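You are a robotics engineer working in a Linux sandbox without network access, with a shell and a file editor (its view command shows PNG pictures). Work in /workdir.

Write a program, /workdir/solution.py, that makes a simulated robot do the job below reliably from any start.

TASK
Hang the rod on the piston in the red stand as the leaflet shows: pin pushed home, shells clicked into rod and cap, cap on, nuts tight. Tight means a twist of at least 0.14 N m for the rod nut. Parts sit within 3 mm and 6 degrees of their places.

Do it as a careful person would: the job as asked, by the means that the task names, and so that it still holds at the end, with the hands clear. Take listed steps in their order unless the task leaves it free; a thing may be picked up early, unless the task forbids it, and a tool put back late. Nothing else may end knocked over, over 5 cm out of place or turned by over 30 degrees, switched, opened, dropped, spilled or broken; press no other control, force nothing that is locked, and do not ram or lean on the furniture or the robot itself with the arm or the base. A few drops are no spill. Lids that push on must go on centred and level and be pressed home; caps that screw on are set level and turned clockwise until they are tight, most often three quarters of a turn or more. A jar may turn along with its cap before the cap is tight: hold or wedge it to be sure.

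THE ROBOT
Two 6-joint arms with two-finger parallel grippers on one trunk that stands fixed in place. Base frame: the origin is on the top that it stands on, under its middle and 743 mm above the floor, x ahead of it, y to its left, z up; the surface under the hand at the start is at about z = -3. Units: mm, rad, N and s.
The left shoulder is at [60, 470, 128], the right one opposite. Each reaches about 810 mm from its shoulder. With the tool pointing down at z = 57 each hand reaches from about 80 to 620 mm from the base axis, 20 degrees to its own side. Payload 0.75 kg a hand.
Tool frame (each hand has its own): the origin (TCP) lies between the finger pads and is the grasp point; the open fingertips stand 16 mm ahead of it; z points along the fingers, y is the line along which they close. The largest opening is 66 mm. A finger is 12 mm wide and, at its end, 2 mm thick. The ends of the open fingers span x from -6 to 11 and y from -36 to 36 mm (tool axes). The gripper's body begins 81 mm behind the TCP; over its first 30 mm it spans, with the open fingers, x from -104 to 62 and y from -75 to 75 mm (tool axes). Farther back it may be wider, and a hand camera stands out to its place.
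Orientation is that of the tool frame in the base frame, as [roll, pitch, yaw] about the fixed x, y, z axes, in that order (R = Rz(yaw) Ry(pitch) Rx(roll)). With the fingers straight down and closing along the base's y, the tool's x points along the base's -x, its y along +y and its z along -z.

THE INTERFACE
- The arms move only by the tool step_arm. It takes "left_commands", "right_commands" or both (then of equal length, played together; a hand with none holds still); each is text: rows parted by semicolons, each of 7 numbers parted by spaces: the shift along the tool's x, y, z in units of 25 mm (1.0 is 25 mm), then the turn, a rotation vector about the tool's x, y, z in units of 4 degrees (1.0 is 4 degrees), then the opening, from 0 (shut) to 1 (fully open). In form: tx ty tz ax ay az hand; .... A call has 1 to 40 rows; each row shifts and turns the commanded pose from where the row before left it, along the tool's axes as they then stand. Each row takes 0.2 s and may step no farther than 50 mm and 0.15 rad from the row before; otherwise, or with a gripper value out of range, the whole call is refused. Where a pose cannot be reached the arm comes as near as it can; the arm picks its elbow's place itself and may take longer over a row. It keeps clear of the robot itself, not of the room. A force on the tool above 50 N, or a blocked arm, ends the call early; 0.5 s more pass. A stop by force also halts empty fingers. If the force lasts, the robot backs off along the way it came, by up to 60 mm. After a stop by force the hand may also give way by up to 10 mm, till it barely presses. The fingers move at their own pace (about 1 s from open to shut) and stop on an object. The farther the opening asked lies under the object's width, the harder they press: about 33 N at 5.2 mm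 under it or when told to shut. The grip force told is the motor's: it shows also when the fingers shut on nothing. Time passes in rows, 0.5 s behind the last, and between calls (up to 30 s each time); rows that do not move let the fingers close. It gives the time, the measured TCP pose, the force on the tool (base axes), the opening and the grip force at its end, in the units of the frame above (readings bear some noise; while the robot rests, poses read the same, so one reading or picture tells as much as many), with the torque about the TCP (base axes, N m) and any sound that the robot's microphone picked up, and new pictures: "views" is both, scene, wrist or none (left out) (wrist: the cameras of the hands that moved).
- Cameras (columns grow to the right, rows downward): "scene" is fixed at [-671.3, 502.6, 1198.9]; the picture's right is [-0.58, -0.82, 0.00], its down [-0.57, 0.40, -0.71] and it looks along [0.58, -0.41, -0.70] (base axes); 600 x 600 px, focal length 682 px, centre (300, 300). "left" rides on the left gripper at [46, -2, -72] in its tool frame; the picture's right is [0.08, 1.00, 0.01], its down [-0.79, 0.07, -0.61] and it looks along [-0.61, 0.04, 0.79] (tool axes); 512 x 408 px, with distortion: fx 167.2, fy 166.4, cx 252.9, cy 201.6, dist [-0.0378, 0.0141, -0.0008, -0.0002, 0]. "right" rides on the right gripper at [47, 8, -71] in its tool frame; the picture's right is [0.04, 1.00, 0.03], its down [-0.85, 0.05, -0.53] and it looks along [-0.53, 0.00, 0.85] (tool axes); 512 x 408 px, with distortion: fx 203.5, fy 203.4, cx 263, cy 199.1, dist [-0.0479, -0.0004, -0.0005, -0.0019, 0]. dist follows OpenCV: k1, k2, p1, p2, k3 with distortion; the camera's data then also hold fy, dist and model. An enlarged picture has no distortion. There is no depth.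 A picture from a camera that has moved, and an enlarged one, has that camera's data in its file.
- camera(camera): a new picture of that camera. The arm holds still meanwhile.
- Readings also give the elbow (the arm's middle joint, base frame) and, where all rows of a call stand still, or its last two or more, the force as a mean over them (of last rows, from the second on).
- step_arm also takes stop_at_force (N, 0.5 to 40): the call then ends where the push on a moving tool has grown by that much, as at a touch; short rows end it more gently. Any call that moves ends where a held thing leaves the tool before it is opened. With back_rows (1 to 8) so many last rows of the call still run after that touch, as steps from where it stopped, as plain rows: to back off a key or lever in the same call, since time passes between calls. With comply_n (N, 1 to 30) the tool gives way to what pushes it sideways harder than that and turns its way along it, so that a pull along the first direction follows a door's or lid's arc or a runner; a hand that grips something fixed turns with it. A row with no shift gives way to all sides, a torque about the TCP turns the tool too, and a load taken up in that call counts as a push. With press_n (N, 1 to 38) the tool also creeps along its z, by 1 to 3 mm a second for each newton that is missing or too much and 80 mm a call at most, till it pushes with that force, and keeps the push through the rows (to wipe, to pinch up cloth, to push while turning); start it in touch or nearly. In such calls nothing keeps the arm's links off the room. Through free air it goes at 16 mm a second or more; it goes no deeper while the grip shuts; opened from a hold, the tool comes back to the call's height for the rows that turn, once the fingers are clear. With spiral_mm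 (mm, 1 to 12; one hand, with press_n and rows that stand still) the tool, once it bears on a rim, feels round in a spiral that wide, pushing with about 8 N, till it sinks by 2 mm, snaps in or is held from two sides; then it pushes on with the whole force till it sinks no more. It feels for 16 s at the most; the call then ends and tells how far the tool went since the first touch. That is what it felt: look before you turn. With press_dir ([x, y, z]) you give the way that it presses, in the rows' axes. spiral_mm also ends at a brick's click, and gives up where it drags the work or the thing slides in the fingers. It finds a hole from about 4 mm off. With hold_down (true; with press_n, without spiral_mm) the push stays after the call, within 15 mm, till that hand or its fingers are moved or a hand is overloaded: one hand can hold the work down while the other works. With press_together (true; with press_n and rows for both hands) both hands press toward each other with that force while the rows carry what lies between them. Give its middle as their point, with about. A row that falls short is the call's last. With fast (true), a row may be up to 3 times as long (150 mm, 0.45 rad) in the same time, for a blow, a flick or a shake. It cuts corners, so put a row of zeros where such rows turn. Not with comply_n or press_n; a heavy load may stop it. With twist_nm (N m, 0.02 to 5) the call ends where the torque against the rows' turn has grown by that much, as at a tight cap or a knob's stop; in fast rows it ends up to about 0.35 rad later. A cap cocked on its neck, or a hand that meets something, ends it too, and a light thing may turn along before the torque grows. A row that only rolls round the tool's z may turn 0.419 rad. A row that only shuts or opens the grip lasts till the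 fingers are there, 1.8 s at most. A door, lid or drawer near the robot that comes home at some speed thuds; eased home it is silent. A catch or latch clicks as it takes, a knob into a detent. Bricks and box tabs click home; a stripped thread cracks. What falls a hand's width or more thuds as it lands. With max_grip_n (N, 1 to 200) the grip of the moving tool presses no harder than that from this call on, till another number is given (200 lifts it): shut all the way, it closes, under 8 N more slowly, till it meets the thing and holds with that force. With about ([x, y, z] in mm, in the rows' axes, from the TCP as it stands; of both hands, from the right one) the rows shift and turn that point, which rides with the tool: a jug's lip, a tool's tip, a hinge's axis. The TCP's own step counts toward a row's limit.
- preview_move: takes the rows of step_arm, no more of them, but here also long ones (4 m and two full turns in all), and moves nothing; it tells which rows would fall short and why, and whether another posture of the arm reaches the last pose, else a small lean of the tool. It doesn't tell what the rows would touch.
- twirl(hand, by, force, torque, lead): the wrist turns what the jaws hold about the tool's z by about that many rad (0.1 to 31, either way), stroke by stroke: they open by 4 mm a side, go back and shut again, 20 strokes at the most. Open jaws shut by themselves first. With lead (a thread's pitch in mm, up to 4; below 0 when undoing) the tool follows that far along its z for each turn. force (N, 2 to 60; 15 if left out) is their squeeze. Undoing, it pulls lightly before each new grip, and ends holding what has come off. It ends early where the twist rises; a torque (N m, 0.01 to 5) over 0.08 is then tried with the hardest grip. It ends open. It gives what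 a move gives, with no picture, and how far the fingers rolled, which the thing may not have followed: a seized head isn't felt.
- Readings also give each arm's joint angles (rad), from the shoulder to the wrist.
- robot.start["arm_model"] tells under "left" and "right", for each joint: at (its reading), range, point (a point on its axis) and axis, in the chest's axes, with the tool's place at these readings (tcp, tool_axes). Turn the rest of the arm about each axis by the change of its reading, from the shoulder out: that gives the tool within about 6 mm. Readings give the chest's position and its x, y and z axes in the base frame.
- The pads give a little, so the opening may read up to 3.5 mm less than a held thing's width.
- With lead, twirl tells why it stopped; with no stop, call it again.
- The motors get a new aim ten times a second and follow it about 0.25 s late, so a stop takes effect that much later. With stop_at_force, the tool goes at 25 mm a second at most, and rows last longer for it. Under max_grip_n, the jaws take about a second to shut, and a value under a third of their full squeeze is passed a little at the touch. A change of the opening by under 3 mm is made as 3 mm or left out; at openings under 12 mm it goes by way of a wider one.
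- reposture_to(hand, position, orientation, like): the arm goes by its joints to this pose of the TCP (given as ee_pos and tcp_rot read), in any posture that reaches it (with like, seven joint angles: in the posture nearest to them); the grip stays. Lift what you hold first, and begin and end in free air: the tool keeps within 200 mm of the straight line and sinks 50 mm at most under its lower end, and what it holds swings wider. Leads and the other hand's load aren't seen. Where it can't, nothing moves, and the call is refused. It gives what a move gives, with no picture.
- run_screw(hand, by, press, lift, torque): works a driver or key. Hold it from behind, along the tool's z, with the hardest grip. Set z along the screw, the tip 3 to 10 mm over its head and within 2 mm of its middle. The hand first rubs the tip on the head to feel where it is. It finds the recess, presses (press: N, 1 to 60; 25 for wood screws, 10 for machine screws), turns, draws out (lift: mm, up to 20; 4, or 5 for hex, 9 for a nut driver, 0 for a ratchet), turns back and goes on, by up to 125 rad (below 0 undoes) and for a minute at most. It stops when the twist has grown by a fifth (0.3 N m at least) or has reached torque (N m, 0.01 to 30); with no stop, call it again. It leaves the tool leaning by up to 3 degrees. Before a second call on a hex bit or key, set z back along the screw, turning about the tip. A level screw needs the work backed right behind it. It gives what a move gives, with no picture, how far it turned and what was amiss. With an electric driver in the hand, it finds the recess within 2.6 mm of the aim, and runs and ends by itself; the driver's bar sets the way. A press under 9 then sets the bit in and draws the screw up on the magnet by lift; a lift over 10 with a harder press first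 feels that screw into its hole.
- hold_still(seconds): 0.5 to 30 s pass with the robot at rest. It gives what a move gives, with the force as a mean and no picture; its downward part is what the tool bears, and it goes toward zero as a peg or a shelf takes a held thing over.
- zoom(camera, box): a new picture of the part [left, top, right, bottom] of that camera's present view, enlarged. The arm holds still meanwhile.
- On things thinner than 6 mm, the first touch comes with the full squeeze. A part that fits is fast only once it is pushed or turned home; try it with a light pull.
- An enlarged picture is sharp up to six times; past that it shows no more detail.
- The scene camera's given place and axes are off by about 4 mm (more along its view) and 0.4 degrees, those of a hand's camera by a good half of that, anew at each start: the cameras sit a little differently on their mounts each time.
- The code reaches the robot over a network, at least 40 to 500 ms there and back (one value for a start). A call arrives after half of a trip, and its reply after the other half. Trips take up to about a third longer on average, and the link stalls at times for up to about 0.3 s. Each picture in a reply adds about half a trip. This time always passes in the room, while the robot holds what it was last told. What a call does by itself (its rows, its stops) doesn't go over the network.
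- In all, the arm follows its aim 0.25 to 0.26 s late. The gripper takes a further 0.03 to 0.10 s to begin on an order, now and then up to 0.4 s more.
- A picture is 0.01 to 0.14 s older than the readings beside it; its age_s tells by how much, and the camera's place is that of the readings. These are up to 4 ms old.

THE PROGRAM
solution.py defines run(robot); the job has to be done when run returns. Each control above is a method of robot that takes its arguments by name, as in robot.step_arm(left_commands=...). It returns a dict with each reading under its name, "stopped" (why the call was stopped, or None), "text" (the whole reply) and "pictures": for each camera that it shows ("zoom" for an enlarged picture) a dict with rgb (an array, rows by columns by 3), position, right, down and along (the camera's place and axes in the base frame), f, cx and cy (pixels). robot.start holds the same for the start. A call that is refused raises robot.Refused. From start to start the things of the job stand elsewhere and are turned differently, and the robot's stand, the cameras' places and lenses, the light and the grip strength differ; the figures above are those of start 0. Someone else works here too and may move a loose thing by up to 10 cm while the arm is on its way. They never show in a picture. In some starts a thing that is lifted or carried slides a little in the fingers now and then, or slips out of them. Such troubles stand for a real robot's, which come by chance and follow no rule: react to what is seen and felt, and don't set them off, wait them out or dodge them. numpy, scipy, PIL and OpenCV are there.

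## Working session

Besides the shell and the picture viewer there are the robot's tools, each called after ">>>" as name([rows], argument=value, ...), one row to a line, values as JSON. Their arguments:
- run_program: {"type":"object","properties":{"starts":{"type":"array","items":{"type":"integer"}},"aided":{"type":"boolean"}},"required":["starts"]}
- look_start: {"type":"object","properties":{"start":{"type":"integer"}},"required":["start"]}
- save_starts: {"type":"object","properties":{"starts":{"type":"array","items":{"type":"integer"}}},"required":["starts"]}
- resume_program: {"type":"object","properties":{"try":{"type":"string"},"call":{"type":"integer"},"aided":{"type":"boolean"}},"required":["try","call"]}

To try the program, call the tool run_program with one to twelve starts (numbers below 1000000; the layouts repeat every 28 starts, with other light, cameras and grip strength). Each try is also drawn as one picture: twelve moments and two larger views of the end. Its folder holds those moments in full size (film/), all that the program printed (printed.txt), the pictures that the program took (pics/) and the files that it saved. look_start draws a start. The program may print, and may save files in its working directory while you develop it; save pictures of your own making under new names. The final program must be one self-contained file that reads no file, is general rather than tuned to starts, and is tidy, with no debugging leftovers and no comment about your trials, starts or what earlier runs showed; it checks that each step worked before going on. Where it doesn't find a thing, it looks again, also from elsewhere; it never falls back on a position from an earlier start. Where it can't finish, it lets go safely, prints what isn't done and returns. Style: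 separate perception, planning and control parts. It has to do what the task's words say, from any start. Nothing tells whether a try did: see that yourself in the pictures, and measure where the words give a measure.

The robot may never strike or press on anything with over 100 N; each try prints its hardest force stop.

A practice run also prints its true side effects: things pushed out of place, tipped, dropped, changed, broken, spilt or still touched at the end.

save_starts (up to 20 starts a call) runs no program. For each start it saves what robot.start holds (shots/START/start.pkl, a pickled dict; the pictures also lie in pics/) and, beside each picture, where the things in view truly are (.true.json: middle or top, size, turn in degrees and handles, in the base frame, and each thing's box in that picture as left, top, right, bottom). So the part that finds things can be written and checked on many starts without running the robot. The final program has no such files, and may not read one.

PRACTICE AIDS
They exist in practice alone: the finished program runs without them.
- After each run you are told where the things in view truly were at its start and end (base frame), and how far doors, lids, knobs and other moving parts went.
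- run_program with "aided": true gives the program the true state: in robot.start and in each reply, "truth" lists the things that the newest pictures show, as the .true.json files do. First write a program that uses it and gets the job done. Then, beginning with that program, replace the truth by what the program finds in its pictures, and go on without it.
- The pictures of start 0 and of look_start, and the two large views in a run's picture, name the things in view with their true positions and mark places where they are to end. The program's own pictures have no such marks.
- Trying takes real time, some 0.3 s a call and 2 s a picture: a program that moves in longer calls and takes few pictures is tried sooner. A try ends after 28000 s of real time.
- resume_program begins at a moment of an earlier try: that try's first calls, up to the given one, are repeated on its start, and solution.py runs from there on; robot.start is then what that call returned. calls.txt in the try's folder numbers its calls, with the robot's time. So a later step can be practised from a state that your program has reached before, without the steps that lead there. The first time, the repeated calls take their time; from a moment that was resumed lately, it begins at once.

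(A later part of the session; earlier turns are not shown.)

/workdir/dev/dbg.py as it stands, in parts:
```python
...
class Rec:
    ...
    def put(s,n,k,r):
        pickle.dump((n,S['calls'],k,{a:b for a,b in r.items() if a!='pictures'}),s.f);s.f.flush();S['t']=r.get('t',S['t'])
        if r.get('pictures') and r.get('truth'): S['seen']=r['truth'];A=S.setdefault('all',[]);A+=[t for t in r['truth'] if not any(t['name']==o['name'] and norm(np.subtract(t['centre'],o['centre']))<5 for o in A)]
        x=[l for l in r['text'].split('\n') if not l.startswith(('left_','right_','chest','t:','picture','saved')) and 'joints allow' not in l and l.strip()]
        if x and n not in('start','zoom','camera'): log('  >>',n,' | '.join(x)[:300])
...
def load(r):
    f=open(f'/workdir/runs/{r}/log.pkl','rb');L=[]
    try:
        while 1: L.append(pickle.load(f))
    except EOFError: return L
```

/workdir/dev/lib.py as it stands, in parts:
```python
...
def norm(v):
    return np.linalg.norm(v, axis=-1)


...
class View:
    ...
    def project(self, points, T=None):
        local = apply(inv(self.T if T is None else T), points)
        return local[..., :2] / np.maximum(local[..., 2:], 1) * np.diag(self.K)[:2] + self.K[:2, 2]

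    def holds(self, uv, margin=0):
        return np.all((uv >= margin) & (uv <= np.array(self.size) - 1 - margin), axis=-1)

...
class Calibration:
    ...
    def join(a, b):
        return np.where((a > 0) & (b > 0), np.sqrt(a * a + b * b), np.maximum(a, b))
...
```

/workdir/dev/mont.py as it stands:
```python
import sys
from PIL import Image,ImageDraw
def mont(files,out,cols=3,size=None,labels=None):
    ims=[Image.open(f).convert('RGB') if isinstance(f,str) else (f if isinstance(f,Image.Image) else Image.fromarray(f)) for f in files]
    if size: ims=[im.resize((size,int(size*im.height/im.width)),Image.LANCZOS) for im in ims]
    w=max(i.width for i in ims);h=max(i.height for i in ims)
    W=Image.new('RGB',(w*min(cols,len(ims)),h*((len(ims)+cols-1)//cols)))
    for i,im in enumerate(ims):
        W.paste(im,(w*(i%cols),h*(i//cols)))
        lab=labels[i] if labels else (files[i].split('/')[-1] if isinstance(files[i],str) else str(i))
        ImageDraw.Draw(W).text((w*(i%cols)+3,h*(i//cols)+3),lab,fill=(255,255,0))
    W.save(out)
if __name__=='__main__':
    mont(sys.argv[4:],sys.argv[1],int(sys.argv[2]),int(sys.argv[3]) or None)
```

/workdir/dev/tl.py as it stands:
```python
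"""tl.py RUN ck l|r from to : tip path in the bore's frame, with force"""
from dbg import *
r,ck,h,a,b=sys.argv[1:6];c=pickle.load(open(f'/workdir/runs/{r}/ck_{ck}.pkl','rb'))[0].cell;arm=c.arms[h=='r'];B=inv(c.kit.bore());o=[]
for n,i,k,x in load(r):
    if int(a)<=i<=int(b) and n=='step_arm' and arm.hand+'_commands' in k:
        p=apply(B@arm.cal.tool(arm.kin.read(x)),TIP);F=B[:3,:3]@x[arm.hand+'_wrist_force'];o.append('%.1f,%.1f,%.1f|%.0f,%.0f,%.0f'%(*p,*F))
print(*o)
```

```bash
cd /workdir/dev; cat > /tmp/a.py <<'E'
from dbg import *
import glob
for d,c,h in (('29',543,'left'),('30',320,'right'),('35',405,'right'),('4',276,'right'),('4',388,'left')):
    L=load('033_start'+d)
    print(d,c,' '.join('%d:%d:%.2f'%(i,len(k.get(h+'_commands','').split(';')),x[h+'_width']) for n,i,k,x in L if c-22<=i<=c and n=='step_arm' and h+'_commands' in k and x[h+'_width']<25))
E
PYTHONPATH=.:$PYTHONPATH python3 /tmp/a.py; cd ..; for d in runs/033_*; do echo == $d; grep -E "align (shell|cap|nut|pin|rod) sc|grip " $d/out.txt | awk '/grip/{g=1; if($5!="nut")printf "%s %s %s %s | ", $1,$5,$6,$8; n=$5; next} g{g=0; if(n!="nut"){sub(/.*sc /,""); sub(/ sl.*/,""); print}}'; done
```

```text
29 543 523:25:5.80 537:3:18.70 538:10:18.70 539:12:18.70 543:5:0.00
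30 320 304:3:16.70 305:10:16.70 306:36:16.70 317:10:16.70 318:1:16.70 319:1:9.70 320:1:0.00
35 405 404:3:18.40 405:10:0.00
4 276 254:3:0.00 255:3:0.00 256:3:0.00 257:4:0.00 258:7:0.00 261:16:0.00 263:25:0.00 274:3:17.90 275:10:17.90 276:35:0.00
4 388 386:3:17.90 387:10:17.90 388:28:0.00
== runs/033_start28
[82 rod left -0.22 | [101 rod right -0.05 | 0.51 [170, 330, 308] [ 0.06 0.24 -0.15 0.08 -0.26 0.26]
[192 pin left -1.20 | 0.52 [191, 198, 103] [-0.46 0.11 0.61 -0.22 0.13 -0.08]
[300 shell right -0.90 | 0.53 [158, 113, 97] [ 0.18 0.55 0.5 0.72 -0. 0.14]
[380 shell right -0.90 | 0.64 [161, 125] [ 0.08 -0.33 -0.29 0.33 0.03 0.04]
[450 cap right 0.05 | [472 cap left -0.45 | 0.45 [245, 298, 330] [ 0.28 0.39 0.12 0.52 -0.24 0.06]
[1034 rod right -0.05 | == runs/033_start29
[80 rod right 0.10 | [98 rod left 0.23 | 0.50 [199, 267, 276] [-0.02 -0.11 -0.1 0.13 0.12 -0.01]
[191 pin right -1.08 | 0.54 [194, 145, 151] [-0.5 0.05 0.24 -1.76 0.11 0.04]
[464 shell left -1.19 | 0.55 [86, 110, 98] [-0.19 -0.25 -0.15 -0.42 0.05 -0.15]
[537 shell left -1.19 | 0.64 [124, 75] [ 0.12 1.18 0.03 1.45 -0.15 -0.17]
== runs/033_start30
[83 rod left -0.15 | [104 rod right 0.02 | 0.49 [189, 206, 290] [-0.01 -0.19 0.12 0.03 0.07 -0.11]
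[211 pin left -1.11 | 0.60 [192, 198] [-0.27 -0.18 -0.4 -0.14 -1.37 0.09]
[304 shell right -1.01 | 0.64 [117, 96, 81] [ 0.39 0.11 0.26 1.43 -0.11 0.63]
== runs/033_start31
[84 rod left -0.16 | [103 rod right 0.03 | 0.50 [169, 246, 309] [-0.02 -0.11 0.1 0.02 -0.04 0.18]
[242 pin left -1.14 | 0.64 [196, 11, 203] [-0.06 0.11 0.1 -0.01 -0.97 -0.64]
[341 shell right -1.31 | [382 shell left -0.94 | 0.61 [122, 124, 96] [ 0.46 -0.39 -0.1 -0.58 -0.14 -0.51]
[489 shell right -0.74 | 0.59 [109, 121, 99] [ 0.09 0.03 0.21 0.34 -0.21 -0.15]
[560 cap left 0.23 | [581 cap right -0.17 | 0.47 [251, 290, 298] [ 0.22 0.3 0.09 -0.22 0.17 0.07]
[1190 rod left 0.03 | == runs/033_start35
[81 rod left -0.04 | [121 rod left -0.24 | [142 rod right -0.04 | 0.49 [176, 546, 251] [ 0.11 -0.9 -5.14 -0.55 0.02 -0.1 ]
[236 pin left -1.10 | 0.54 [193, 145, 159] [-0.13 0.19 -1.11 1.03 2.56 0.19]
[324 shell right -1.36 | [363 shell right -1.36 | [404 shell right -1.00 | [455 shell right -1.00 | 0.61 [109, 128, 87] [-0.13 0.03 0.02 -0.06 0.01 0.14]
== runs/033_start36
[83 rod left 0.09 | [102 rod right -0.03 | 0.51 [196, 497, 312] [ 0.03 0.77 -1.24 -0.07 0.17 -0.08]
[227 pin left -0.93 | 0.55 [193, 77, 202] [-0.29 0.19 0.46 -0.07 -0.22 0.06]
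[346 shell right -1.03 | 0.62 [97, 122, 111] [ 0.4 -0.11 -0.01 0.15 -0.14 0.23]
[414 shell right -1.03 | 0.59 [122, 92, 114] [-0.12 0.1 -0.08 0.44 -0.04 0.04]
[477 cap right 0.47 | [496 cap left -0.13 | 0.44 [301, 320, 296] [-0.11 -0.13 0.35 0.1 -0.48 0.03]
[1188 rod left -0.03 | == runs/033_start37
[81 rod left -0.19 | [100 rod right 0.04 | 0.45 [180, 289, 282] [-0.26 0.43 -0.66 -0.16 0.04 -0.17]
[213 pin left -1.17 | [242 pin right -1.17 | 0.77 [39] [-0.07 -0.22 0.02 0.11 0.22 0.1 ]
[301 pin left -1.17 | [350 pin right -1.17 | 0.00 [] [0. 0. 0. 0. 0. 0.]
[390 pin left -1.17 | 0.55 [191, 164, 173] [-0.69 0.36 -0.68 0.1 0.11 0.01]
== runs/033_start4
[81 rod left -0.38 | [101 rod right -0.04 | 0.52 [189, 141, 313] [-0.11 -0.67 -7.02 -0.28 -0.15 -0.13]
[189 pin left -1.27 | 0.55 [195, 117, 208] [-0.13 0.12 -0.34 -1.04 -0.25 0.06]
[274 shell right -0.87 | [319 shell left -1.34 | [356 shell left -1.34 | [386 shell left -0.87 | 
```

```bash
cd /workdir; for s in 28 31 36 29 30; do grep TRUTH runs/033_start$s/out.txt | tail -1 | cut -c1-260; done; cd dev; cat > /tmp/a.py <<'E'
from dbg import *
from mont import mont
j=pickle.load(open('/workdir/runs/033_start35/ck_0.pkl','rb'))[0];c=j.cell
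for t in c.truth:
    if 'shell' in t['name'] or 'pist' in t['name']: print(t)
p=np.array([197,80,14.]);ims=[]
for v in c.bench.views:
    uv=v.project(p)
    if v.holds(uv):
        r=int(norm(v.project(p+v.T[:3,0]*55)-uv));u,w=uv.astype(int)
        im=cv2.getRectSubPix(v.rgb,(2*r,2*r),(float(u),float(w)));ims.append(im)
ims.sort(key=lambda i:-len(i))
mont(ims[:8],'/workdir/view/a.jpg',4,250)
E
PYTHONPATH=.:$PYTHONPATH python3 /tmp/a.py
```

```text
[1052 1666s c171]    TRUTH rod[ 0  0 73] y-180 t0 pin[ 0 -1  3] y-270 t90 cap[  0   0 139] y-181 t180 shell[  0   0 135] y-181 t180 shell[  0   0 113] y0 t0 nut[ -2 -30 153] y-120 t0 nut[  1  29 153] y-241 t0
[1203 2082s c180]    TRUTH rod[ 0  0 76] y-180 t0 pin[-1  0  3] y-270 t90 cap[  0   0 146] y-180 t180 shell[  0   0 142] y0 t180 shell[  0  -1 118] y-180 t0 nut[  3  30 160] y-336 t0 nut[ -3 -32 160] y-334 t0
[1201 2469s c188]    TRUTH rod[ 0  0 74] y0 t0 pin[0 0 3] y-270 t90 cap[  0  -1 142] y-181 t180 shell[  0  -1 115] y0 t0 shell[  0  -1 138] y-180 t180 nut[  2  29 157] y-42 t0 nut[ -2 -31 156] y-100 t0
[543 824s c126]    TRUTH rod[-1 -2 78] y0 t1 pin[0 0 3] y-90 t90 shell[ -1  -3 120] y0 t1
[320 561s c113]    TRUTH rod[ 0  1 70] y180 t1 pin[0 0 3] y270 t90 shell[  3  -1 169] y179 t2
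{'name': 'bearing shell', 'centre': [197.0, 80.0, 14.0], 'size': [19.0, 47.0, 23.0], 'yaw': 41.0, 'tilt': 0, 'foot_top_z': [2.0, 25.0]}
{'name': 'bearing shell', 'centre': [62.0, -191.0, 0.0], 'size': [19.0, 47.0, 23.0], 'yaw': -103.0, 'tilt': 90, 'foot_top_z': [-10.0, 9.0]}
{'name': 'bare piston', 'centre': [161.0, 18.0, 30.0], 'size': [77.0, 77.0, 55.0], 'yaw': 176.0, 'tilt': 0, 'foot_top_z': [2.0, 57.0]}
```

View /workdir/view/a.jpg

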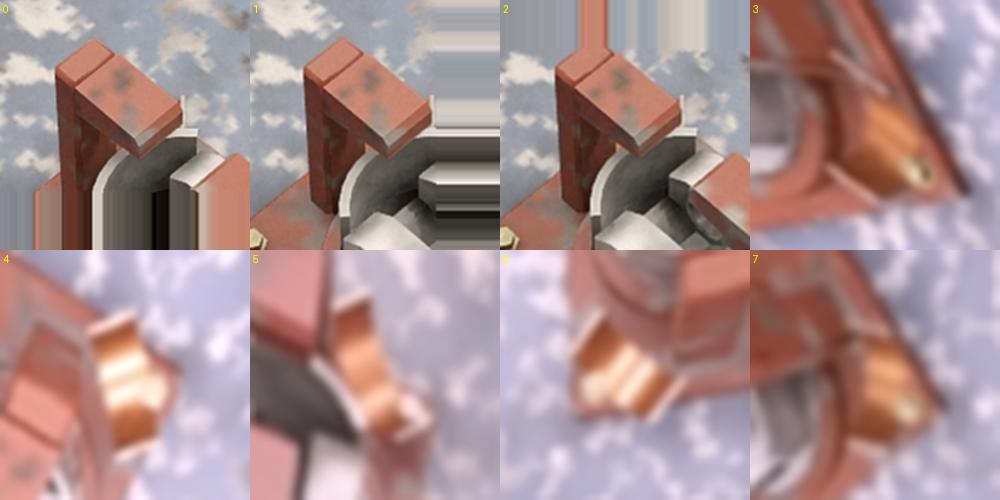

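```bash
cd /workdir; for d in runs/033_*; do grep -E "confirm|REFOUND" $d/out.txt | sed -E 's/ [0-9]+s c[0-9]+\] fit[0-9]+ confirm//; s/\] \[.*/]/; s/ sc//' | awk '{if($1!=l){printf "\n%s %s", $1,$2; l=$1}; $1="";$2=""; printf "%s",$0}' | cut -c1-200; done; cat src/12_edges.py
```

```text
[324 pin  0.46 [127, 84]  0.46 [127, 86]
[326 pin  0.13 [15, 139]  0.11 [18, 138]
[328 pin  0.45 [127, 85]  0.45 [127, 89]  c104] REFOUND pin [382.69 68.96 38.12]
[392 shell  0.65 [194, 97]  0.65 [194, 97]
[394 shell  0.64 [194, 97]  0.64 [194, 97]
[396 shell  0.24 [178]  0.25 [183]
[398 shell  0.27 [122, 126]  0.28 [123, 132]  c112] REFOUND shell [404.17 316.65 6.24]
[441 shell  0.15 [193, 186]  0.15 [193, 186]
[443 shell  0.63 [194, 202]  0.63 [194, 202]
[445 shell  0.30 [164, 133]  0.19 [105, 124]
[447 shell  0.15 [198, 164]  0.14 [198, 164]  c120] REFOUND shell [391.94 319.01 6.84]
[564 shell  0.26 [201, 212]  0.26 [202, 212]
[566 shell  0.73 [187, 200]  0.73 [187, 200]
[568 shell  0.18 [40, 125]  0.18 [32, 121]
[570 shell  0.22 [85, 135]  0.26 [79, 133]
[572 shell  0.12 [86, 132]  0.12 [92, 133]  c132] REFOUND shell [535.4 372.09 16.24]

[346 shell  0.11 [163, 104]  0.13 [165, 99]
[348 shell  0.60 [137, 62]  0.60 [137, 62]
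[350 shell  0.49 [155]  0.35 [105]  c120] REFOUND shell [178.71 24.96 145.36]

[472 shell  0.07 [210, 136]  0.06 [209, 135]
[474 shell  0.65 [212, 194]  0.65 [212, 194]  c123] REFOUND shell [ 90.79 -67.43 4.1 ]

[105 rod  0.07 [390, 281]  0.07 [392, 279]
[107 rod  0.59 [394, 268]  0.59 [394, 268]  c97] REFOUND rod [ 72.72 168.26 0.18]
[430 shell  0.21 [146]  0.21 [142]
[433 shell  0.78 [143]  0.78 [143]  c131] REFOUND shell [401.74 -32.42 0.46]
[552 shell  0.04 [174, 203]  0.04 [173, 208]
[554 shell  0.12 [140, 163]  0.10 [141, 142]
[556 shell  0.15 [198, 173]  0.15 [200, 172]
[558 shell  0.14 [182, 158]  0.13 [176, 158]
[574 shell  0.17 [158, 175]  0.24 [122, 109]
[595 shell  0.53 [163]  0.53 [163]
[597 shell  0.14 [72]  0.14 [72]
[600 shell  0.39 [112]  0.39 [113]  c163] REFOUND shell [-67.2 -2.87 1.67]
[629 shell  0.20 [185, 112]  0.20 [185, 112]
[632 shell  0.27 [173, 11, 155]  0.27 [173, 11, 156]
[635 shell  0.19 [185, 108]  0.18 [185, 108]
[638 shell  0.24 [190, 162]  0.24 [190, 9, 162]
[669 shell  0.29 [161, 168]  0.19 [120, 165]
[672 shell  0.27 [15, 155, 160]  0.27 [14, 155, 160]
[687 shell  0.27 [112, 117]  0.37 [164, 117]
[689 shell  0.14 [164, 125]  0.15 [167, 125]
[690 shell  0.20 [190]  0.23 [188]  c197] REFOUND shell [ 60.94 348.08 13.06]

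[331 shell  0.05 [195]  0.05 [195]
[333 shell  0.62 [196, 10]  0.62 [196, 10]  c117] REFOUND shell [350.71 -32.75 9.38]

[296 shell  0.18 [196]  0.18 [194]
[297 shell  0.33 [144]  0.33 [145]
[299 shell  0.75 [174, 121]  0.75 [174, 121]
[301 shell  0.43 [160, 48]  0.43 [160, 48]
[303 shell  0.54 [164, 132]  0.54 [163, 132]  c110] REFOUND shell [268.26 -2.18 10.52]
[410 shell  0.13 [170, 196]  0.14 [169, 197]
[412 shell  0.63 [142, 132]  0.74 [159, 124]  c131] REFOUND shell [195.09 -6.64 154.51]
FAINT, CLEAR, SURE = 0.2, 0.26, 0.45  # scores of a fit that may be right, can be used, and leaves no doubt


class EdgeSearch:
    """Contours that a view shows near a body's edges, and how those edges move with the body's pose."""

    def __init__(self, fit, index):
        view, T = fit.views[index], fit.T
        points, tangents = fit.shape.seen(view, T)
        self.index, self.points, self.count = index, points, len(points)
        if not self.count:
            return
        arms = (points - fit.pivot) * fit.size
        world = apply(T, fit.pivot + arms)
        self.uv = view.project(world)
        lens = np.stack([view.project(world + 0.01 * axis) - self.uv for axis in T[:3, :3].T], axis=2) / 0.01
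        along = np.einsum('nij,nj->ni', lens, tangents)
        self.normals = unit(along) @ np.array([[0, 1], [-1, 0]])
        across = np.einsum('ni,nij->nj', self.normals, lens)
        self.J = np.column_stack([across, np.cross(arms, across), np.sum(arms * across, axis=1)])
        self.pixel = np.median(view.pixel_size(world))
        self.length = np.minimum(norm(along) * self.pixel, 1)
        reach = 2.5 * norm(self.J @ fit.doubt).mean() + (0.4 + 2.5 * fit.slack) / self.pixel
        self.find_contours(view, int(np.clip(reach, 3, 70)) + 2)

    def find_contours(self, view, reach):
        """Keeps the four best contours across each edge point: their offsets in pixels and their strengths."""
        steps = np.arange(-reach, reach + 1)
        grid = (self.uv[:, None] + steps[:, None] * self.normals[:, None]).astype(np.float32)
        field = cv2.remap(view.contours(), grid, None, cv2.INTER_LINEAR)
        u, v = self.normals.T[..., None]
        profile = np.sqrt(np.maximum(field[..., 0] * (u * u - v * v) + field[..., 1] * 2 * u * v, 0))
        a, b, c = profile[:, :-2], profile[:, 1:-1], profile[:, 2:]
        peaks = np.where((b > a) & (b >= c), b, 0)
        best = np.argsort(-peaks * np.exp(-(steps[1:-1] / reach) ** 2), axis=1)[:, :4]
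        offsets = steps[1:-1] + np.clip((c - a) / np.maximum(4 * b - 2 * a - 2 * c, 1e-6), -0.5, 0.5)
        self.offsets, peaks = np.take_along_axis(offsets, best, 1), np.take_along_axis(peaks, best, 1)
        self.strengths = peaks ** 2 / (peaks ** 2 + 1) * (0.6 + 0.4 * peaks / (peaks + 4))

    def support(self, moves, width):
        """How well each contour suits edges moved by so many pixels."""
        return self.strengths * np.exp(-0.5 * ((self.offsets - moves[..., None]) / width) ** 2)

    def rate(self, moves, width):
        """Summed support for many sets of moves."""
        table = self.support(np.arange(-80, 81)[:, None], max(width / self.pixel, 1)).max(-1) * self.length
        rows = np.clip(moves + 80.5, 0, 160).astype(int)
        return table[rows, np.arange(self.count)].sum(1)


class Fit:
    """The pose at which a body's edges lie on the contours of some views.

    The spread gives the doubt in the first guess: three shifts and three turns, along the body's
    axes and about a pivot, and its size. Each view may itself be off by slack mm; the views come
    back set right. The score is the share of the edges that were found.
    """

    def __init__(self, shape, views, T, spread, slack=0.3, pivot=None):
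        self.shape, self.views, self.slack = shape, list(views), slack
        self.pivot = shape.middle if pivot is None else np.asarray(pivot, float)
        self.spread = np.r_[spread, 1e-5][:7]
        self.x, self.doubt, self.slides = np.zeros(7), np.diag(self.spread), np.zeros((len(views), 2))
        self.T, self.size, self.score, self.count = T, 1., 0., 0
        for stage in (self.explore, self.explore, self.register, self.refine, self.refine):
            searches = [EdgeSearch(self, index) for index in range(len(views))]
            self.searches = [s for s in searches if s.count >= 8]
            if not self.searches:
                return
            self.x = self.x + stage()
            self.T = T @ shift(self.pivot) @ twist(self.x) @ shift(-self.pivot)
            self.size = 1 + self.x[6]

    def explore(self):
        """Random search that closes in on the best supported pose."""
        random = np.random.default_rng(0)
        mean, root, length = np.zeros(7), self.doubt, sum(s.length.sum() for s in self.searches)
        for _ in range(4):
            trials = mean + random.standard_normal((300, 7)) @ root.T
            width = max(0.3 * np.mean([norm(s.J @ root).mean() * s.pixel for s in self.searches]), self.slack)
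            merit = sum(s.rate(trials @ s.J.T, width) for s in self.searches) / length
            best = trials[np.argsort(0.004 * norm((self.x + trials) / self.spread) ** 2 - merit)[:20]]
            mean = np.average(best, axis=0, weights=1 / np.arange(1, 21))
            root = np.linalg.cholesky(np.cov(best.T) * 0.8 + root @ root.T * 0.06)
        self.doubt = np.linalg.cholesky(root @ root.T + self.doubt @ self.doubt.T * 0.04)
        return mean

    def register(self):
        """Slides each view on its own to where it suits the body best."""
        grid = np.mgrid[-2.5:2.6:0.25, -2.5:2.6:0.25].reshape(2, -1).T
        for s in self.searches:
            slides = grid * self.slack / s.pixel
            merit = s.rate(slides @ s.normals.T, 0.3) / s.length.sum() - 0.006 * norm(grid) ** 2
            self.slide(s.index, slides[np.argmax(merit)])
        return np.zeros(7)

    def slide(self, index, pixels):
        self.views[index] = self.views[index].slid(pixels)
        self.slides[index] += pixels

    def seen_by(self, index):
        """The body's pose if one of the views was right all along."""
        view = self.views[index]
        return shift(view.T[:3, :2] @ view.offset * view.pixel_size(apply(self.T, self.pivot))) @ self.T

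    def refine(self):
        """Least squares on the nearest contours."""
        so_far = np.concatenate([self.x] + [self.slides[s.index] for s in self.searches])
        n = len(so_far)
        prior = 1 / np.r_[self.spread, np.repeat([self.slack / s.pixel for s in self.searches], 2)] ** 2
        step = np.zeros(n)
        for width in (2.5, 2.5, 1.8, 1.3, 1, 1):
            H, g, found = np.diag(prior), -prior * so_far, 0
            for i, s in enumerate(self.searches):
                J = np.pad(s.J, ((0, 0), (0, n - 7)))
                J[:, 7 + 2 * i:9 + 2 * i] = s.normals
                noise = np.hypot(0.6, 0.12 / s.pixel)
                support = s.support(J @ step, width * noise)
                offsets = s.offsets[np.arange(s.count), support.argmax(1)]
                s.found = support.max(1) * s.length
                weighted = J.T * s.found * min(1, 60 / s.count) / noise ** 2
                H, g, found = H + weighted @ J, g + weighted @ offsets, found + s.found.sum()
            step = np.linalg.solve(H, g)
        for s, pixels in zip(self.searches, step[7:].reshape(-1, 2)):
            self.slide(s.index, pixels)
        self.count = sum(s.length.sum() for s in self.searches)
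        self.score = found / self.count
        self.doubt = np.linalg.cholesky(np.linalg.inv(H)[:7, :7])
        return step[:7]
```

```bash
cd /workdir/dev; python3 tl.py 033_start29 3 l 250 274; python3 tl.py 033_start29 3 l 284 299; grep -E "^\[2(4[0-9]|5[0-3]) " ../runs/033_start29/out.txt | cut -c1-150;  for s in 28 30 31 35 36 4; do grep -B12 "DONE pin pushed" ../runs/033_start$s/out.txt | grep -E "push l|push r|inspect pin in" | cut -c1-130; done; cat t17.py tr.py
```

```text
-72.9,7.7,-8.4|0,-2,1 -72.5,8.0,-6.4|-9,5,-2 -73.6,8.2,-6.4|4,-2,2 -72.6,7.5,-7.4|-12,6,-3 -70.5,7.1,-6.2|-13,5,-2 -70.4,5.4,-5.8|-14,6,-2 -70.3,6.3,-8.3|7,-4,1 -70.0,6.2,-8.3|-14,5,-3 -70.0,5.9,-6.3|-20,6,-2 -68.2,5.9,-6.6|-2,-4,1 -66.7,6.5,-7.0|-19,4,-2 -65.5,6.1,-7.4|-20,5,-2 -63.5,7.1,-6.8|-19,5,-2 -61.7,6.3,-7.8|-20,5,-2 -60.8,6.0,-7.4|-20,4,-2 -59.8,6.4,-7.3|-20,3,-2 -57.9,7.0,-7.5|-19,4,-3 -55.8,7.0,-7.9|-19,4,-3 -54.0,6.6,-7.0|-19,4,-3 -54.0,6.6,-5.1|-16,2,-2 -40.5,14.4,-6.3|-15,-2,6 -36.6,12.4,-0.5|-25,10,-2 -35.2,12.2,3.2|-25,10,2 -37.3,12.1,1.4|-6,4,-3 -76.9,-2.3,1.1|11,-5,0
-43.6,4.9,-9.0|1,-1,2 -43.4,5.2,-9.2|-10,6,-3 -43.0,4.8,-8.5|-11,7,-1 -40.5,4.5,-7.2|-11,7,-1 -40.4,3.8,-7.3|-12,6,-2 -40.1,4.2,-9.0|8,-6,1 -39.5,4.0,-8.4|-14,7,-2 -39.2,3.8,-8.2|-2,-2,1 -39.0,4.0,-8.4|2,-7,-0 -38.5,3.4,-8.1|-19,5,-2 -36.2,5.2,-8.4|-3,-4,1 -35.8,3.9,-5.5|-25,6,-1 -35.9,3.9,-9.6|-18,1,1 -35.8,3.5,-7.8|-19,1,-3 -35.8,3.5,-7.7|-10,-5,0 -36.4,3.4,-9.0|-8,5,-1
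[241 385s c95] fit23 measure_base stand sc 0.51 [228, 225, 185] [-0.05 0. -0. -0.01 0.02 -0. ] sl [0.12 0.04 0.16]
[241 385s c96] fit24 inspect pin sc 0.55 [78, 143, 129] [-0.19 0.05 -0.39 -0. -0.51 -0.01] sl [0.03 0.09 0.06]
[241 385s c96] inspect pin in stand [-32.37 0.05 43.47 -0. -0.51 -0.01]
[241 385s c96]    TRUTH rod[-1  0 78] y0 t0 pin[33  0  2] y-91 t89
[241 385s c96] DONE pin started
[241 385s c96] CHECKPOINT 3 call 241
[245 399s c96] travel right [ 0.01 -0.35 1.45 -0. 1.85 0. ] [ 321. -465. 371.]
[248 411s c96] travel left [-0.47 0.93 0.92 2.25 -1.49 -0.15] [468. 83. 51.]
[253 415s c96] settle left 3 err [-0.77 -0.3 -0.14] deg 0.41
[273 465s c106] push right 12 missing -0.42 e 0.38 err [0.43 0.54 0.73] deg 0.14 F [-1.3, 4.9, -3.4]
[277 470s c106] push right 4 missing 2.91 e 3.38 err [-2.91 -0.38 -1.02] deg 0.47 F [-4.7, -1.1, -3.6]
[281 474s c106] inspect pin in stand [-1.48 0.19 40.71 0. 2.33 -2.86]
[278 483s c109] push left 13 missing -0.91 e 5.89 err [ 0.89 1.16 -0.5 ] deg 0.36 F [-6.0, -0.2, -5.1]
[282 488s c109] push left 4 missing 2.55 e 8.89 err [-2.54 -0.51 0.06] deg 0.28 F [-8.7, 4.2, 2.2]
[287 492s c110] inspect pin in stand [-0.06 -0.62 38.29 -0. 1.76 2.32]
[295 496s c104] inspect pin in stand [-30.56 0.16 42.59 -0. 0.34 0.3 ]
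[319 530s c105] push left 16 missing -0.07 e 13.94 err [-0.04 -0.99 1.17] deg 0.74 F [-14.1, -5.8, -2.0]
[324 536s c106] push left 5 missing 2.25 e 16.94 err [-2.25 0.04 -0.14] deg 0.33 F [-17.2, -1.6, -3.6]
[329 540s c106] inspect pin in stand [ 0.21 -0.33 42.92 -0. -0.41 0.01]
[303 496s c112] push left 14 missing -0.70 e 2.51 err [ 0.7 0.03 -0.16] deg 0.29 F [-2.3, -6.2, -3.7]
[307 500s c112] push left 4 missing 2.67 e 5.51 err [-2.74 -0.79 0.51] deg 0.29 F [-6.3, -0.7, -2.5]
[311 504s c112] inspect pin in stand [ 0.59 -0.08 42.75 -0. -0.19 -0.09]
[269 522s c107] inspect pin in stand [-31.73 0.18 41.33 0. -0.72 0.08]
[295 566s c109] push left 15 missing -0.40 e 0.86 err [ 0.38 -0.34 2.07] deg 0.22 F [-0.6, -4.7, -2.0]
[299 572s c109] push left 4 missing 2.33 e 3.86 err [-2.38 -0.82 0.7 ] deg 0.32 F [-3.9, 1.7, 2.4]
[304 576s c109] inspect pin in stand [ 0.51 -0.09 41.67 0. -0.15 0.11]
[252 564s c100] push right 13 missing -0.82 e 4.90 err [0.83 0.21 0.83] deg 0.05 F [-4.6, 3.6, -3.9]
[256 570s c101] push right 4 missing 2.46 e 7.90 err [-2.45 0.35 -0.29] deg 0.28 F [-7.4, 2.6, -4.2]
[260 575s c101] inspect pin in stand [ 0.7 -0.04 41.26 0. -0.23 -0.46]
from dbg import *
import tr
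for n in map(int,sys.argv[1:]):
    c=tr.fake(n) if n<28 else tr.cal(n)
    if n>=28: c.bench.redraw();c.kit=pickle.load(open(f'/tmp/kit{n}.pkl','rb'));tr.set_truth(c,c.truth,c.foot[:3,3])
    else: c.bench.bare=np.ones(c.bench.SIZE[::-1],bool)
    j=Job.__new__(Job);j.cell=c;kit=j.kit=c.kit;j.hands=Handler(c);P=j.planner=j.hands.planner;k=kit.size;out=[];t0=time.time()
    def arrange(p,f):
        s=''
        for _ in range(4):
            cost=f();s+='%.0f'%cost
            if cost<P.FAIR: break
            ca,plan=P.detour(p,f)
            if ca+2>=cost: s+='!';break
            s+='(%.0f)'%total(plan);p.T=plan[-1].path[-1]
        return s
    def do(p,g,T=None,base=None):
        if p.T is None: out.append(p.name[:2]+'?')
        else:
            L=[]
            def f(): L[:]=P.delivery(p,g);return total(L)
            s=arrange(p,f);out.append(p.name[:2]+s+(''.join(m.arm.hand[0] for m in L[1::2])))
        p.found(g.path[-1] if T is None else T,base)
    do(kit.rod,from_above(kit.bore(),95*k,[kit.stand]))
    g=j.pin_goal(0);tail=np.pad(apply(g.path[0],kit.pin.outline),((0,0),(0,1)));d=block_distances(np.array(c.blocks([kit.pin,kit.stand])),tail).min()
    if d<1: g=j.pin_goal(14*DEG);out.append('tilt')
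    do(kit.pin,g,kit.bore())
    if kit.cap.T is None: continue
    for p in kit.loose: p.lost=p.T is None
    j.scout=type('S',(),dict(make_sure=lambda *a:0))
    do(j.choose(kit.shells,0,j.shell_goals()),j.shell_goals()[0],None,kit.rod)
    out.append('cap@'+arrange(kit.cap,j.shell_cost));do(kit.shells[1],j.shell_goals()[1],None,kit.cap)
    do(kit.cap,from_above(kit.rod.T@kit.big_end()@turn(0,np.pi),43,[kit.rod]),None,kit.rod)
    tops=[kit.rod.T@kit.stud(s) for s in (-1,1)];G=[j.nut_goal(s) for s in (-1,1)]
    for i in (0,1):
        nut=j.choose(kit.nuts,i,G);do(nut,G[i],raised(tops[i],-9),kit.rod);m=P.stroke(c.arms,nut,[kit.rod,kit.cap])
        out.append('[%s%d c%d]'%(m[0].arm.hand[0],15*len(m[0].path)-15,m[0].grasp.cost) if m else '[none]')
    print(n,'%ds'%(time.time()-t0),*out,flush=True)
"""truth -> poses (development only)"""
from lib import *
import json,pickle
def truth_pose(t,k,z=None):
    n=t['name'].split()[-1];c=np.array(t['centre']);y=t['yaw']*DEG;f=t['foot_top_z'][0]
    if n=='piston': return pose(rot(2,y+np.pi),[*c[:2],f-12*k])
    if n=='rod': return pose(rot(2,y+np.pi),c)@turn(1,np.pi/2)@shift([0,0,-72*k])
    if n=='pin': return pose(rot(2,y+np.pi/2),c)
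    if n=='cap': return pose(rot(2,y),[*c[:2],t['foot_top_z'][1]])
    if n=='shell' and t['tilt']<45: return pose(rot(2,y),[*c[:2],f+22.8*k])
    if n=='shell': return pose(rot(2,y),c)@turn(1,np.pi/2)@shift([0,0,11.4*k])
    if n=='nut': return pose(rot(2,y),[*c[:2],f])
    if n=='leaflet': return pose(rot(2,y+np.pi/2),[*c[:2],f])@shift([-t['size'][1]/2,0,0])
def all_truth(n):
    out=[]
    for cam in ('scene','left','right'):
        d=json.load(open(f'/workdir/shots/{n}/pics/000_{cam}.true.json'));d=d if isinstance(d,list) else d['things']
        out+=[t for t in d if not any(t['centre']==o['centre'] for o in out)]
    return out
def set_truth(c,truth,dx=(0,0,0)):
    k=[t for t in truth if t['name'].endswith('rod')][0]['size'][2]/171
    kit=c.kit;kit.resize(k);sh=list(kit.shells);nu=list(kit.nuts);c.furniture=[]
    for t in truth:
        n=t['name'].split()[-1]
        if n=='leaflet': p=kit.leaflet;p.resize(t['size'][0]/412)
        elif n=='chart': continue
        else: p=sh.pop(0) if n=='shell' else nu.pop(0) if n=='nut' else getattr(kit,n.replace('piston','stand'))
        p.T=shift(dx)@truth_pose(t,k)
def fake(n):
    class R: start=pickle.load(open(f'/workdir/shots/{n}/start.pkl','rb'))
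    c=Cell(R);set_truth(c,all_truth(n));c.bench.z=c.kit.leaflet.T[2,3]
    if c.kit.stand.T is None: c.kit.stand.T=shift([165,0,c.bench.z])
    return c
import glob
CAL={int(f.split('start')[1].split('/')[0]):f for r in ('014','027','029') for f in sorted(glob.glob(f'/workdir/runs/{r}_start*/ck_cal.pkl'))}
def cal(n):
    c=pickle.load(open(CAL[n],'rb'))[0].cell;c.kit=Kit();c.link.clicks=0
    if not hasattr(c,'foot'): c.foot=np.eye(4);c.find_mast();[setattr(a,'shunned',[]) for a in c.arms]
    return c
```

```bash
cd /workdir/dev; cat > /tmp/a.py <<'E'
from dbg import *
for n,i,k,x in load('033_start29'):
    if 267<=i<=273:
        R=np.array([r.split() for r in k['left_commands'].split(';')],float)[:,:6]*np.repeat([25,4],3)
        print(i,len(R),R.sum(0),np.array(x['left_joint angles']),x['t'],[l for l in x['text'].split('\n') if 'joints allow' in l])
E
PYTHONPATH=.:$PYTHONPATH python3 /tmp/a.py; cat ../src/20_kinematics.py ../src/21_calibration.py
```

```text
267 3 [-1.83 -0.22  0.8  -0.   -0.    0.  ] [ 0.51  0.87  0.    1.06 -2.23 -1.41  0.11] 431.9 ["left joints allow a turn about the tool's z of: [3.142, -2.793]"]
268 3 [-2.04 -0.23  0.8   0.03 -0.   -0.01] [ 0.51  0.87  0.    1.07 -2.23 -1.41  0.11] 433.1 ["left joints allow a turn about the tool's z of: [3.142, -2.967]"]
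269 3 [-1.51 -0.18  0.94 -0.02  0.01 -0.  ] [ 0.51  0.86  0.    1.08 -2.23 -1.4   0.1 ] 434.4 ["left joints allow a turn about the tool's z of: [3.142, -2.967]"]
270 4 [-6.37 -6.98 22.68  0.91 -3.04 -0.61] [ 0.54  0.86  0.    1.09 -2.23 -1.41  0.1 ] 435.8 ["left joints allow a turn about the tool's z of: [3.142, -2.967]"]
271 6 [-10.7    5.   -12.47  -0.91   2.12   0.66] [ 0.54  0.81  0.    1.18 -2.21 -1.36  0.08] 437.6 ["left joints allow a turn about the tool's z of: [2.967, -2.967]"]
272 7 [-2.61 -3.48  1.03  0.3   0.04 -0.08] [ 0.54  0.78  0.    1.2  -2.2  -1.35  0.06] 439.6 ["left joints allow a turn about the tool's z of: [2.967, -2.967]"]
273 4 [ 22.26   0.12 -29.94  -2.48   5.17  -0.85] [ 0.54  0.79  0.    1.2  -2.2  -1.33  0.06] 441.1 ["left joints allow a turn about the tool's z of: [2.967, -2.967]"]
# ======================================================================================
# PLANNING
# ======================================================================================

class Kinematics:
    """One arm as its motors know it. The left arm's angles are mirrored to match the right's."""

    FLANGE = np.array([[0, 0, 1], [0, 1, 0], [-1, 0, 0.]])

    def __init__(self, hand, start):
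        model = start['arm_model'][hand]
        points = np.array(model['point'])
        self.hand = hand
        self.sign = np.array([-1, 1, 1, -1, 1, -1.]) if hand == 'left' else np.ones(6)
        self.shoulder = points[1] + start['chest position']
        upper = points[3] - points[1]
        self.upper = norm(upper)
        self.fore = norm(points[5] - points[3])
        self.reach = norm(model['tcp'] - points[5])
        heading = rot(2, model['at'][0] * self.sign[0])[:, 0]
        self.crank = np.arctan2(upper @ heading, upper[2]) - model['at'][1]
        self.low, self.high = np.delete(model['range'], 2, axis=0).T

    def chain(self, q):
        """The tool's pose, and a point on each joint's axis with that axis."""
        R1 = rot(2, q[0])
        elbow = self.shoulder + R1 @ rot(1, q[1] + self.crank)[:, 2] * self.upper
        R3 = R1 @ rot(1, q[1] + q[2] - np.pi / 2)
        wrist = elbow + R3[:, 0] * self.fore
        R4 = R3 @ rot(0, q[3])
        R5 = R4 @ rot(1, q[4])
        T = pose(R5 @ rot(0, q[5]) @ self.FLANGE, wrist + R5[:, 0] * self.reach)
        points = np.array([self.shoulder, self.shoulder, elbow, wrist, wrist, wrist])
        return T, points, np.array([EZ, R1[:, 1], R1[:, 1], R3[:, 0], R4[:, 1], R5[:, 0]])

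    def fk(self, q):
        return self.chain(q)[0]

    def jacobian(self, q, point=(0, 0, 0)):
        T, points, axes = self.chain(q)
        return np.vstack([np.cross(axes, apply(T, point) - points).T, axes.T])

    def gravity(self, q):
        """Rough torques (N m) of the arm's own weight."""
        T, points, axes = self.chain(q)
        links = ((0.79, points[1] + (points[2] - points[1]) * 0.87, 2),
                 (0.73, points[2] + (points[3] - points[2]) * 0.62, 3),
                 (0.95, points[3] + T[:3, 2] * 85 - T[:3, 0] * 8, 6))
        torque = np.zeros(6)
        for mass, centre, n in links:
            lever = (centre - points[:n]) * mass * 9.81e-3
            torque[:n] += lever[:, 0] * axes[:n, 1] - lever[:, 1] * axes[:n, 0]
        return torque

    def ik(self, T, bend=1):
        """Joint angles for a tool pose, with the wrist bent down (1) or up (-1); None when too far."""
        w = T[:3, 3] - self.reach * T[:3, 2] - self.shoulder
        a, b, d = self.upper, self.fore, norm(w)
        if not 60 < d < a + b - 0.5:
            return None
        q1 = np.arctan2(w[1], w[0])
        q2 = (np.arctan2(np.hypot(w[0], w[1]), w[2]) - self.crank
              - np.arccos((a * a + d * d - b * b) / (2 * a * d)))
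        q3 = np.arccos((d * d - a * a - b * b) / (2 * a * b)) + self.crank
        M = bend * (rot(2, q1) @ rot(1, q2 + q3 - np.pi / 2)).T @ T[:3, :3] @ self.FLANGE.T
        return np.array([q1, q2, q3, np.arctan2(M[1, 0], -M[2, 0]),
                         bend * np.arccos(np.clip(bend * M[0, 0], -1, 1)), np.arctan2(M[0, 1], M[0, 2])])

    def within_limits(self, q, margin=0.05):
        return q is not None and bool(np.all((q > self.low + margin) & (q < self.high - margin)))

    def read(self, reply):
        """Joint angles from a reply; the finer position reading sharpens the rounded angles."""
        q = np.delete(reply[self.hand + '_joint angles'], 2) * self.sign
        T, F = self.read_pose(reply), self.fk(q)
        error = np.r_[T[:3, 3] - F[:3, 3], untwist(pose(T[:3, :3] @ F[:3, :3].T))[3:]]
        weight = np.repeat([0.012, 1], 3)
        A = np.vstack([self.jacobian(q) * weight[:, None], np.eye(6)])
        return q + np.linalg.lstsq(A, np.r_[error * weight, np.zeros(6)], rcond=None)[0]

    def read_pose(self, reply):
        R = Rotation.from_euler('xyz', reply[self.hand + '_tcp_rot']).as_matrix()
        return pose(R, reply[self.hand + '_ee_pos'])
class Calibration:
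    """Where an arm's hand and camera truly are for given joint readings, learnt from pictures."""

    SPREAD = np.r_[[0.015] * 3, [0.05] * 3,  # expected sizes of the joints' offsets,
                   [0.003] * 6,  # of their errors in gain,
                   [0.003] * 3, [0.01] * 3,  # of their bending per N m,
                   [2.] * 3, [0.005] * 3,  # of the camera's shift and turn on the hand,
                   [1.] * 3, 0.007, 0.007]  # and of the arm's shift and tilt on the bench
    # Scatter of the joints that the model cannot explain.
    PLAY = np.array([0.0006, 0.0005, 0.0005, 0.001, 0.001, 0.001])

    def __init__(self, kinematics, seat):
        self.kin = kinematics
        self.told_seat = seat
        self.x, self.certainty = np.zeros(len(self.SPREAD)), np.eye(len(self.SPREAD))
        self.mount = np.eye(4)

    def error(self, q, x=None):
        p = (self.x if x is None else x) * self.SPREAD
        return p[:6] + p[6:12] * q + p[12:18] * self.kin.gravity(q)

    def seat(self, x=None):
        """The camera's pose in the tool's frame."""
        return self.told_seat @ twist(((self.x if x is None else x) * self.SPREAD)[18:24])

    def mounting(self, x):
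        """How the whole arm is displaced."""
        foot = shift(self.kin.shoulder * [1, 1, 0])
        return foot @ twist(np.r_[(x * self.SPREAD)[24:], 0]) @ inv(foot)

    def tool(self, q, x=None):
        return (self.mount if x is None else self.mounting(x)) @ self.kin.fk(q + self.error(q, x))

    def chain(self, q):
        """The tool's true pose, and a true point on each joint's axis."""
        T, points, _ = self.kin.chain(q + self.error(q))
        return self.mount @ T, apply(self.mount, points)

    def reading(self, T, bend=1, margin=0.06):
        """The joint readings at which the tool truly has this pose, or None."""
        true = self.kin.ik(inv(self.mount) @ T, bend)
        if not self.kin.within_limits(true, -0.1):
            return None
        q = true - self.error(true - self.x[:6] * self.SPREAD[:6])
        return q if self.kin.within_limits(q, margin) else None

    def camera_misfit(self, q, camera, information):
        """The misfit, as a function of the unknowns, with a camera pose that was found on the bench."""
        axes = (self.kin.fk(q) @ self.told_seat)[:3, :3].T
        J = np.kron(np.eye(2), axes) @ self.kin.jacobian(q, self.told_seat[:3, 3]) * self.PLAY
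        scatter = J @ J.T + 4 * np.linalg.inv(information.T @ information) + np.diag(np.repeat([0.1, 3e-4], 3) ** 2)
        weight = np.linalg.inv(np.linalg.cholesky(scatter))
        return lambda x, remap=np.asarray: weight @ untwist(inv(self.tool(q, x) @ self.seat(x)) @ remap(camera))

    def fingertip_misfit(self, seen):
        """The misfit with the fingertips' place as seen in the camera's own axes."""
        return lambda x: (apply(self.seat(x), seen) - TIP) / 0.2

    def doubts(self, x):
        return self.certainty @ (x - self.x)

    def learn(self, misfit):
        """Takes in one observation. One that is far from all that is known only raises doubts."""
        fit = least_squares(lambda x: np.r_[self.doubts(x), misfit(x)], self.x, method='lm', ftol=1e-4)
        if fit.cost < 40:
            self.x, self.certainty = fit.x, np.linalg.qr(fit.jac, mode='r')
            self.mount = self.mounting(self.x)
        else:
            self.certainty = np.linalg.qr(np.vstack([self.certainty, np.eye(len(self.x))]), mode='r') / np.sqrt(2)


def tie_bench_to_arms(bench, sightings):
    """Shifts, turns and scales the bench map to suit both arms' kinematics, and calibrates them.

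    sightings gives, for each calibration, its (joint readings, located view, information).
    """
    spread = np.array([25, 25, 10, 0.015, 0.015])
    misfits = {c: [c.camera_misfit(q, view.T, information) for q, view, information in rows]
               for c, rows in sightings.items()}

    def remap(g):
        dx, dy, dz, yaw, growth = g * spread
        origin = np.array([200, 0, bench.z])
        return lambda T: (pose(rot(2, yaw), origin + [dx, dy, dz])
                          @ pose(T[:3, :3], (T[:3, 3] - origin) * (1 + growth)))

    def residuals(x):
        rows = [x[:5]]
        for c, own in zip(misfits, np.split(x[5:], len(misfits))):
            rows += [c.doubts(own)] + [misfit(own, remap(x[:5])) for misfit in misfits[c]]
        return np.concatenate(rows)

    start = np.concatenate([np.zeros(5)] + [c.x for c in misfits])
    start = least_squares(residuals, start, method='lm', ftol=1e-2).x
    g = least_squares(residuals, start, loss='soft_l1', f_scale=3, max_nfev=6).x[:5]
    for view in bench.views:
        view.T = remap(g)(view.T)
    bench.z += g[2] * spread[2]
    for c, rows in sightings.items():
        for q, view, information in rows:
            c.learn(c.camera_misfit(q, view.T, information))
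```

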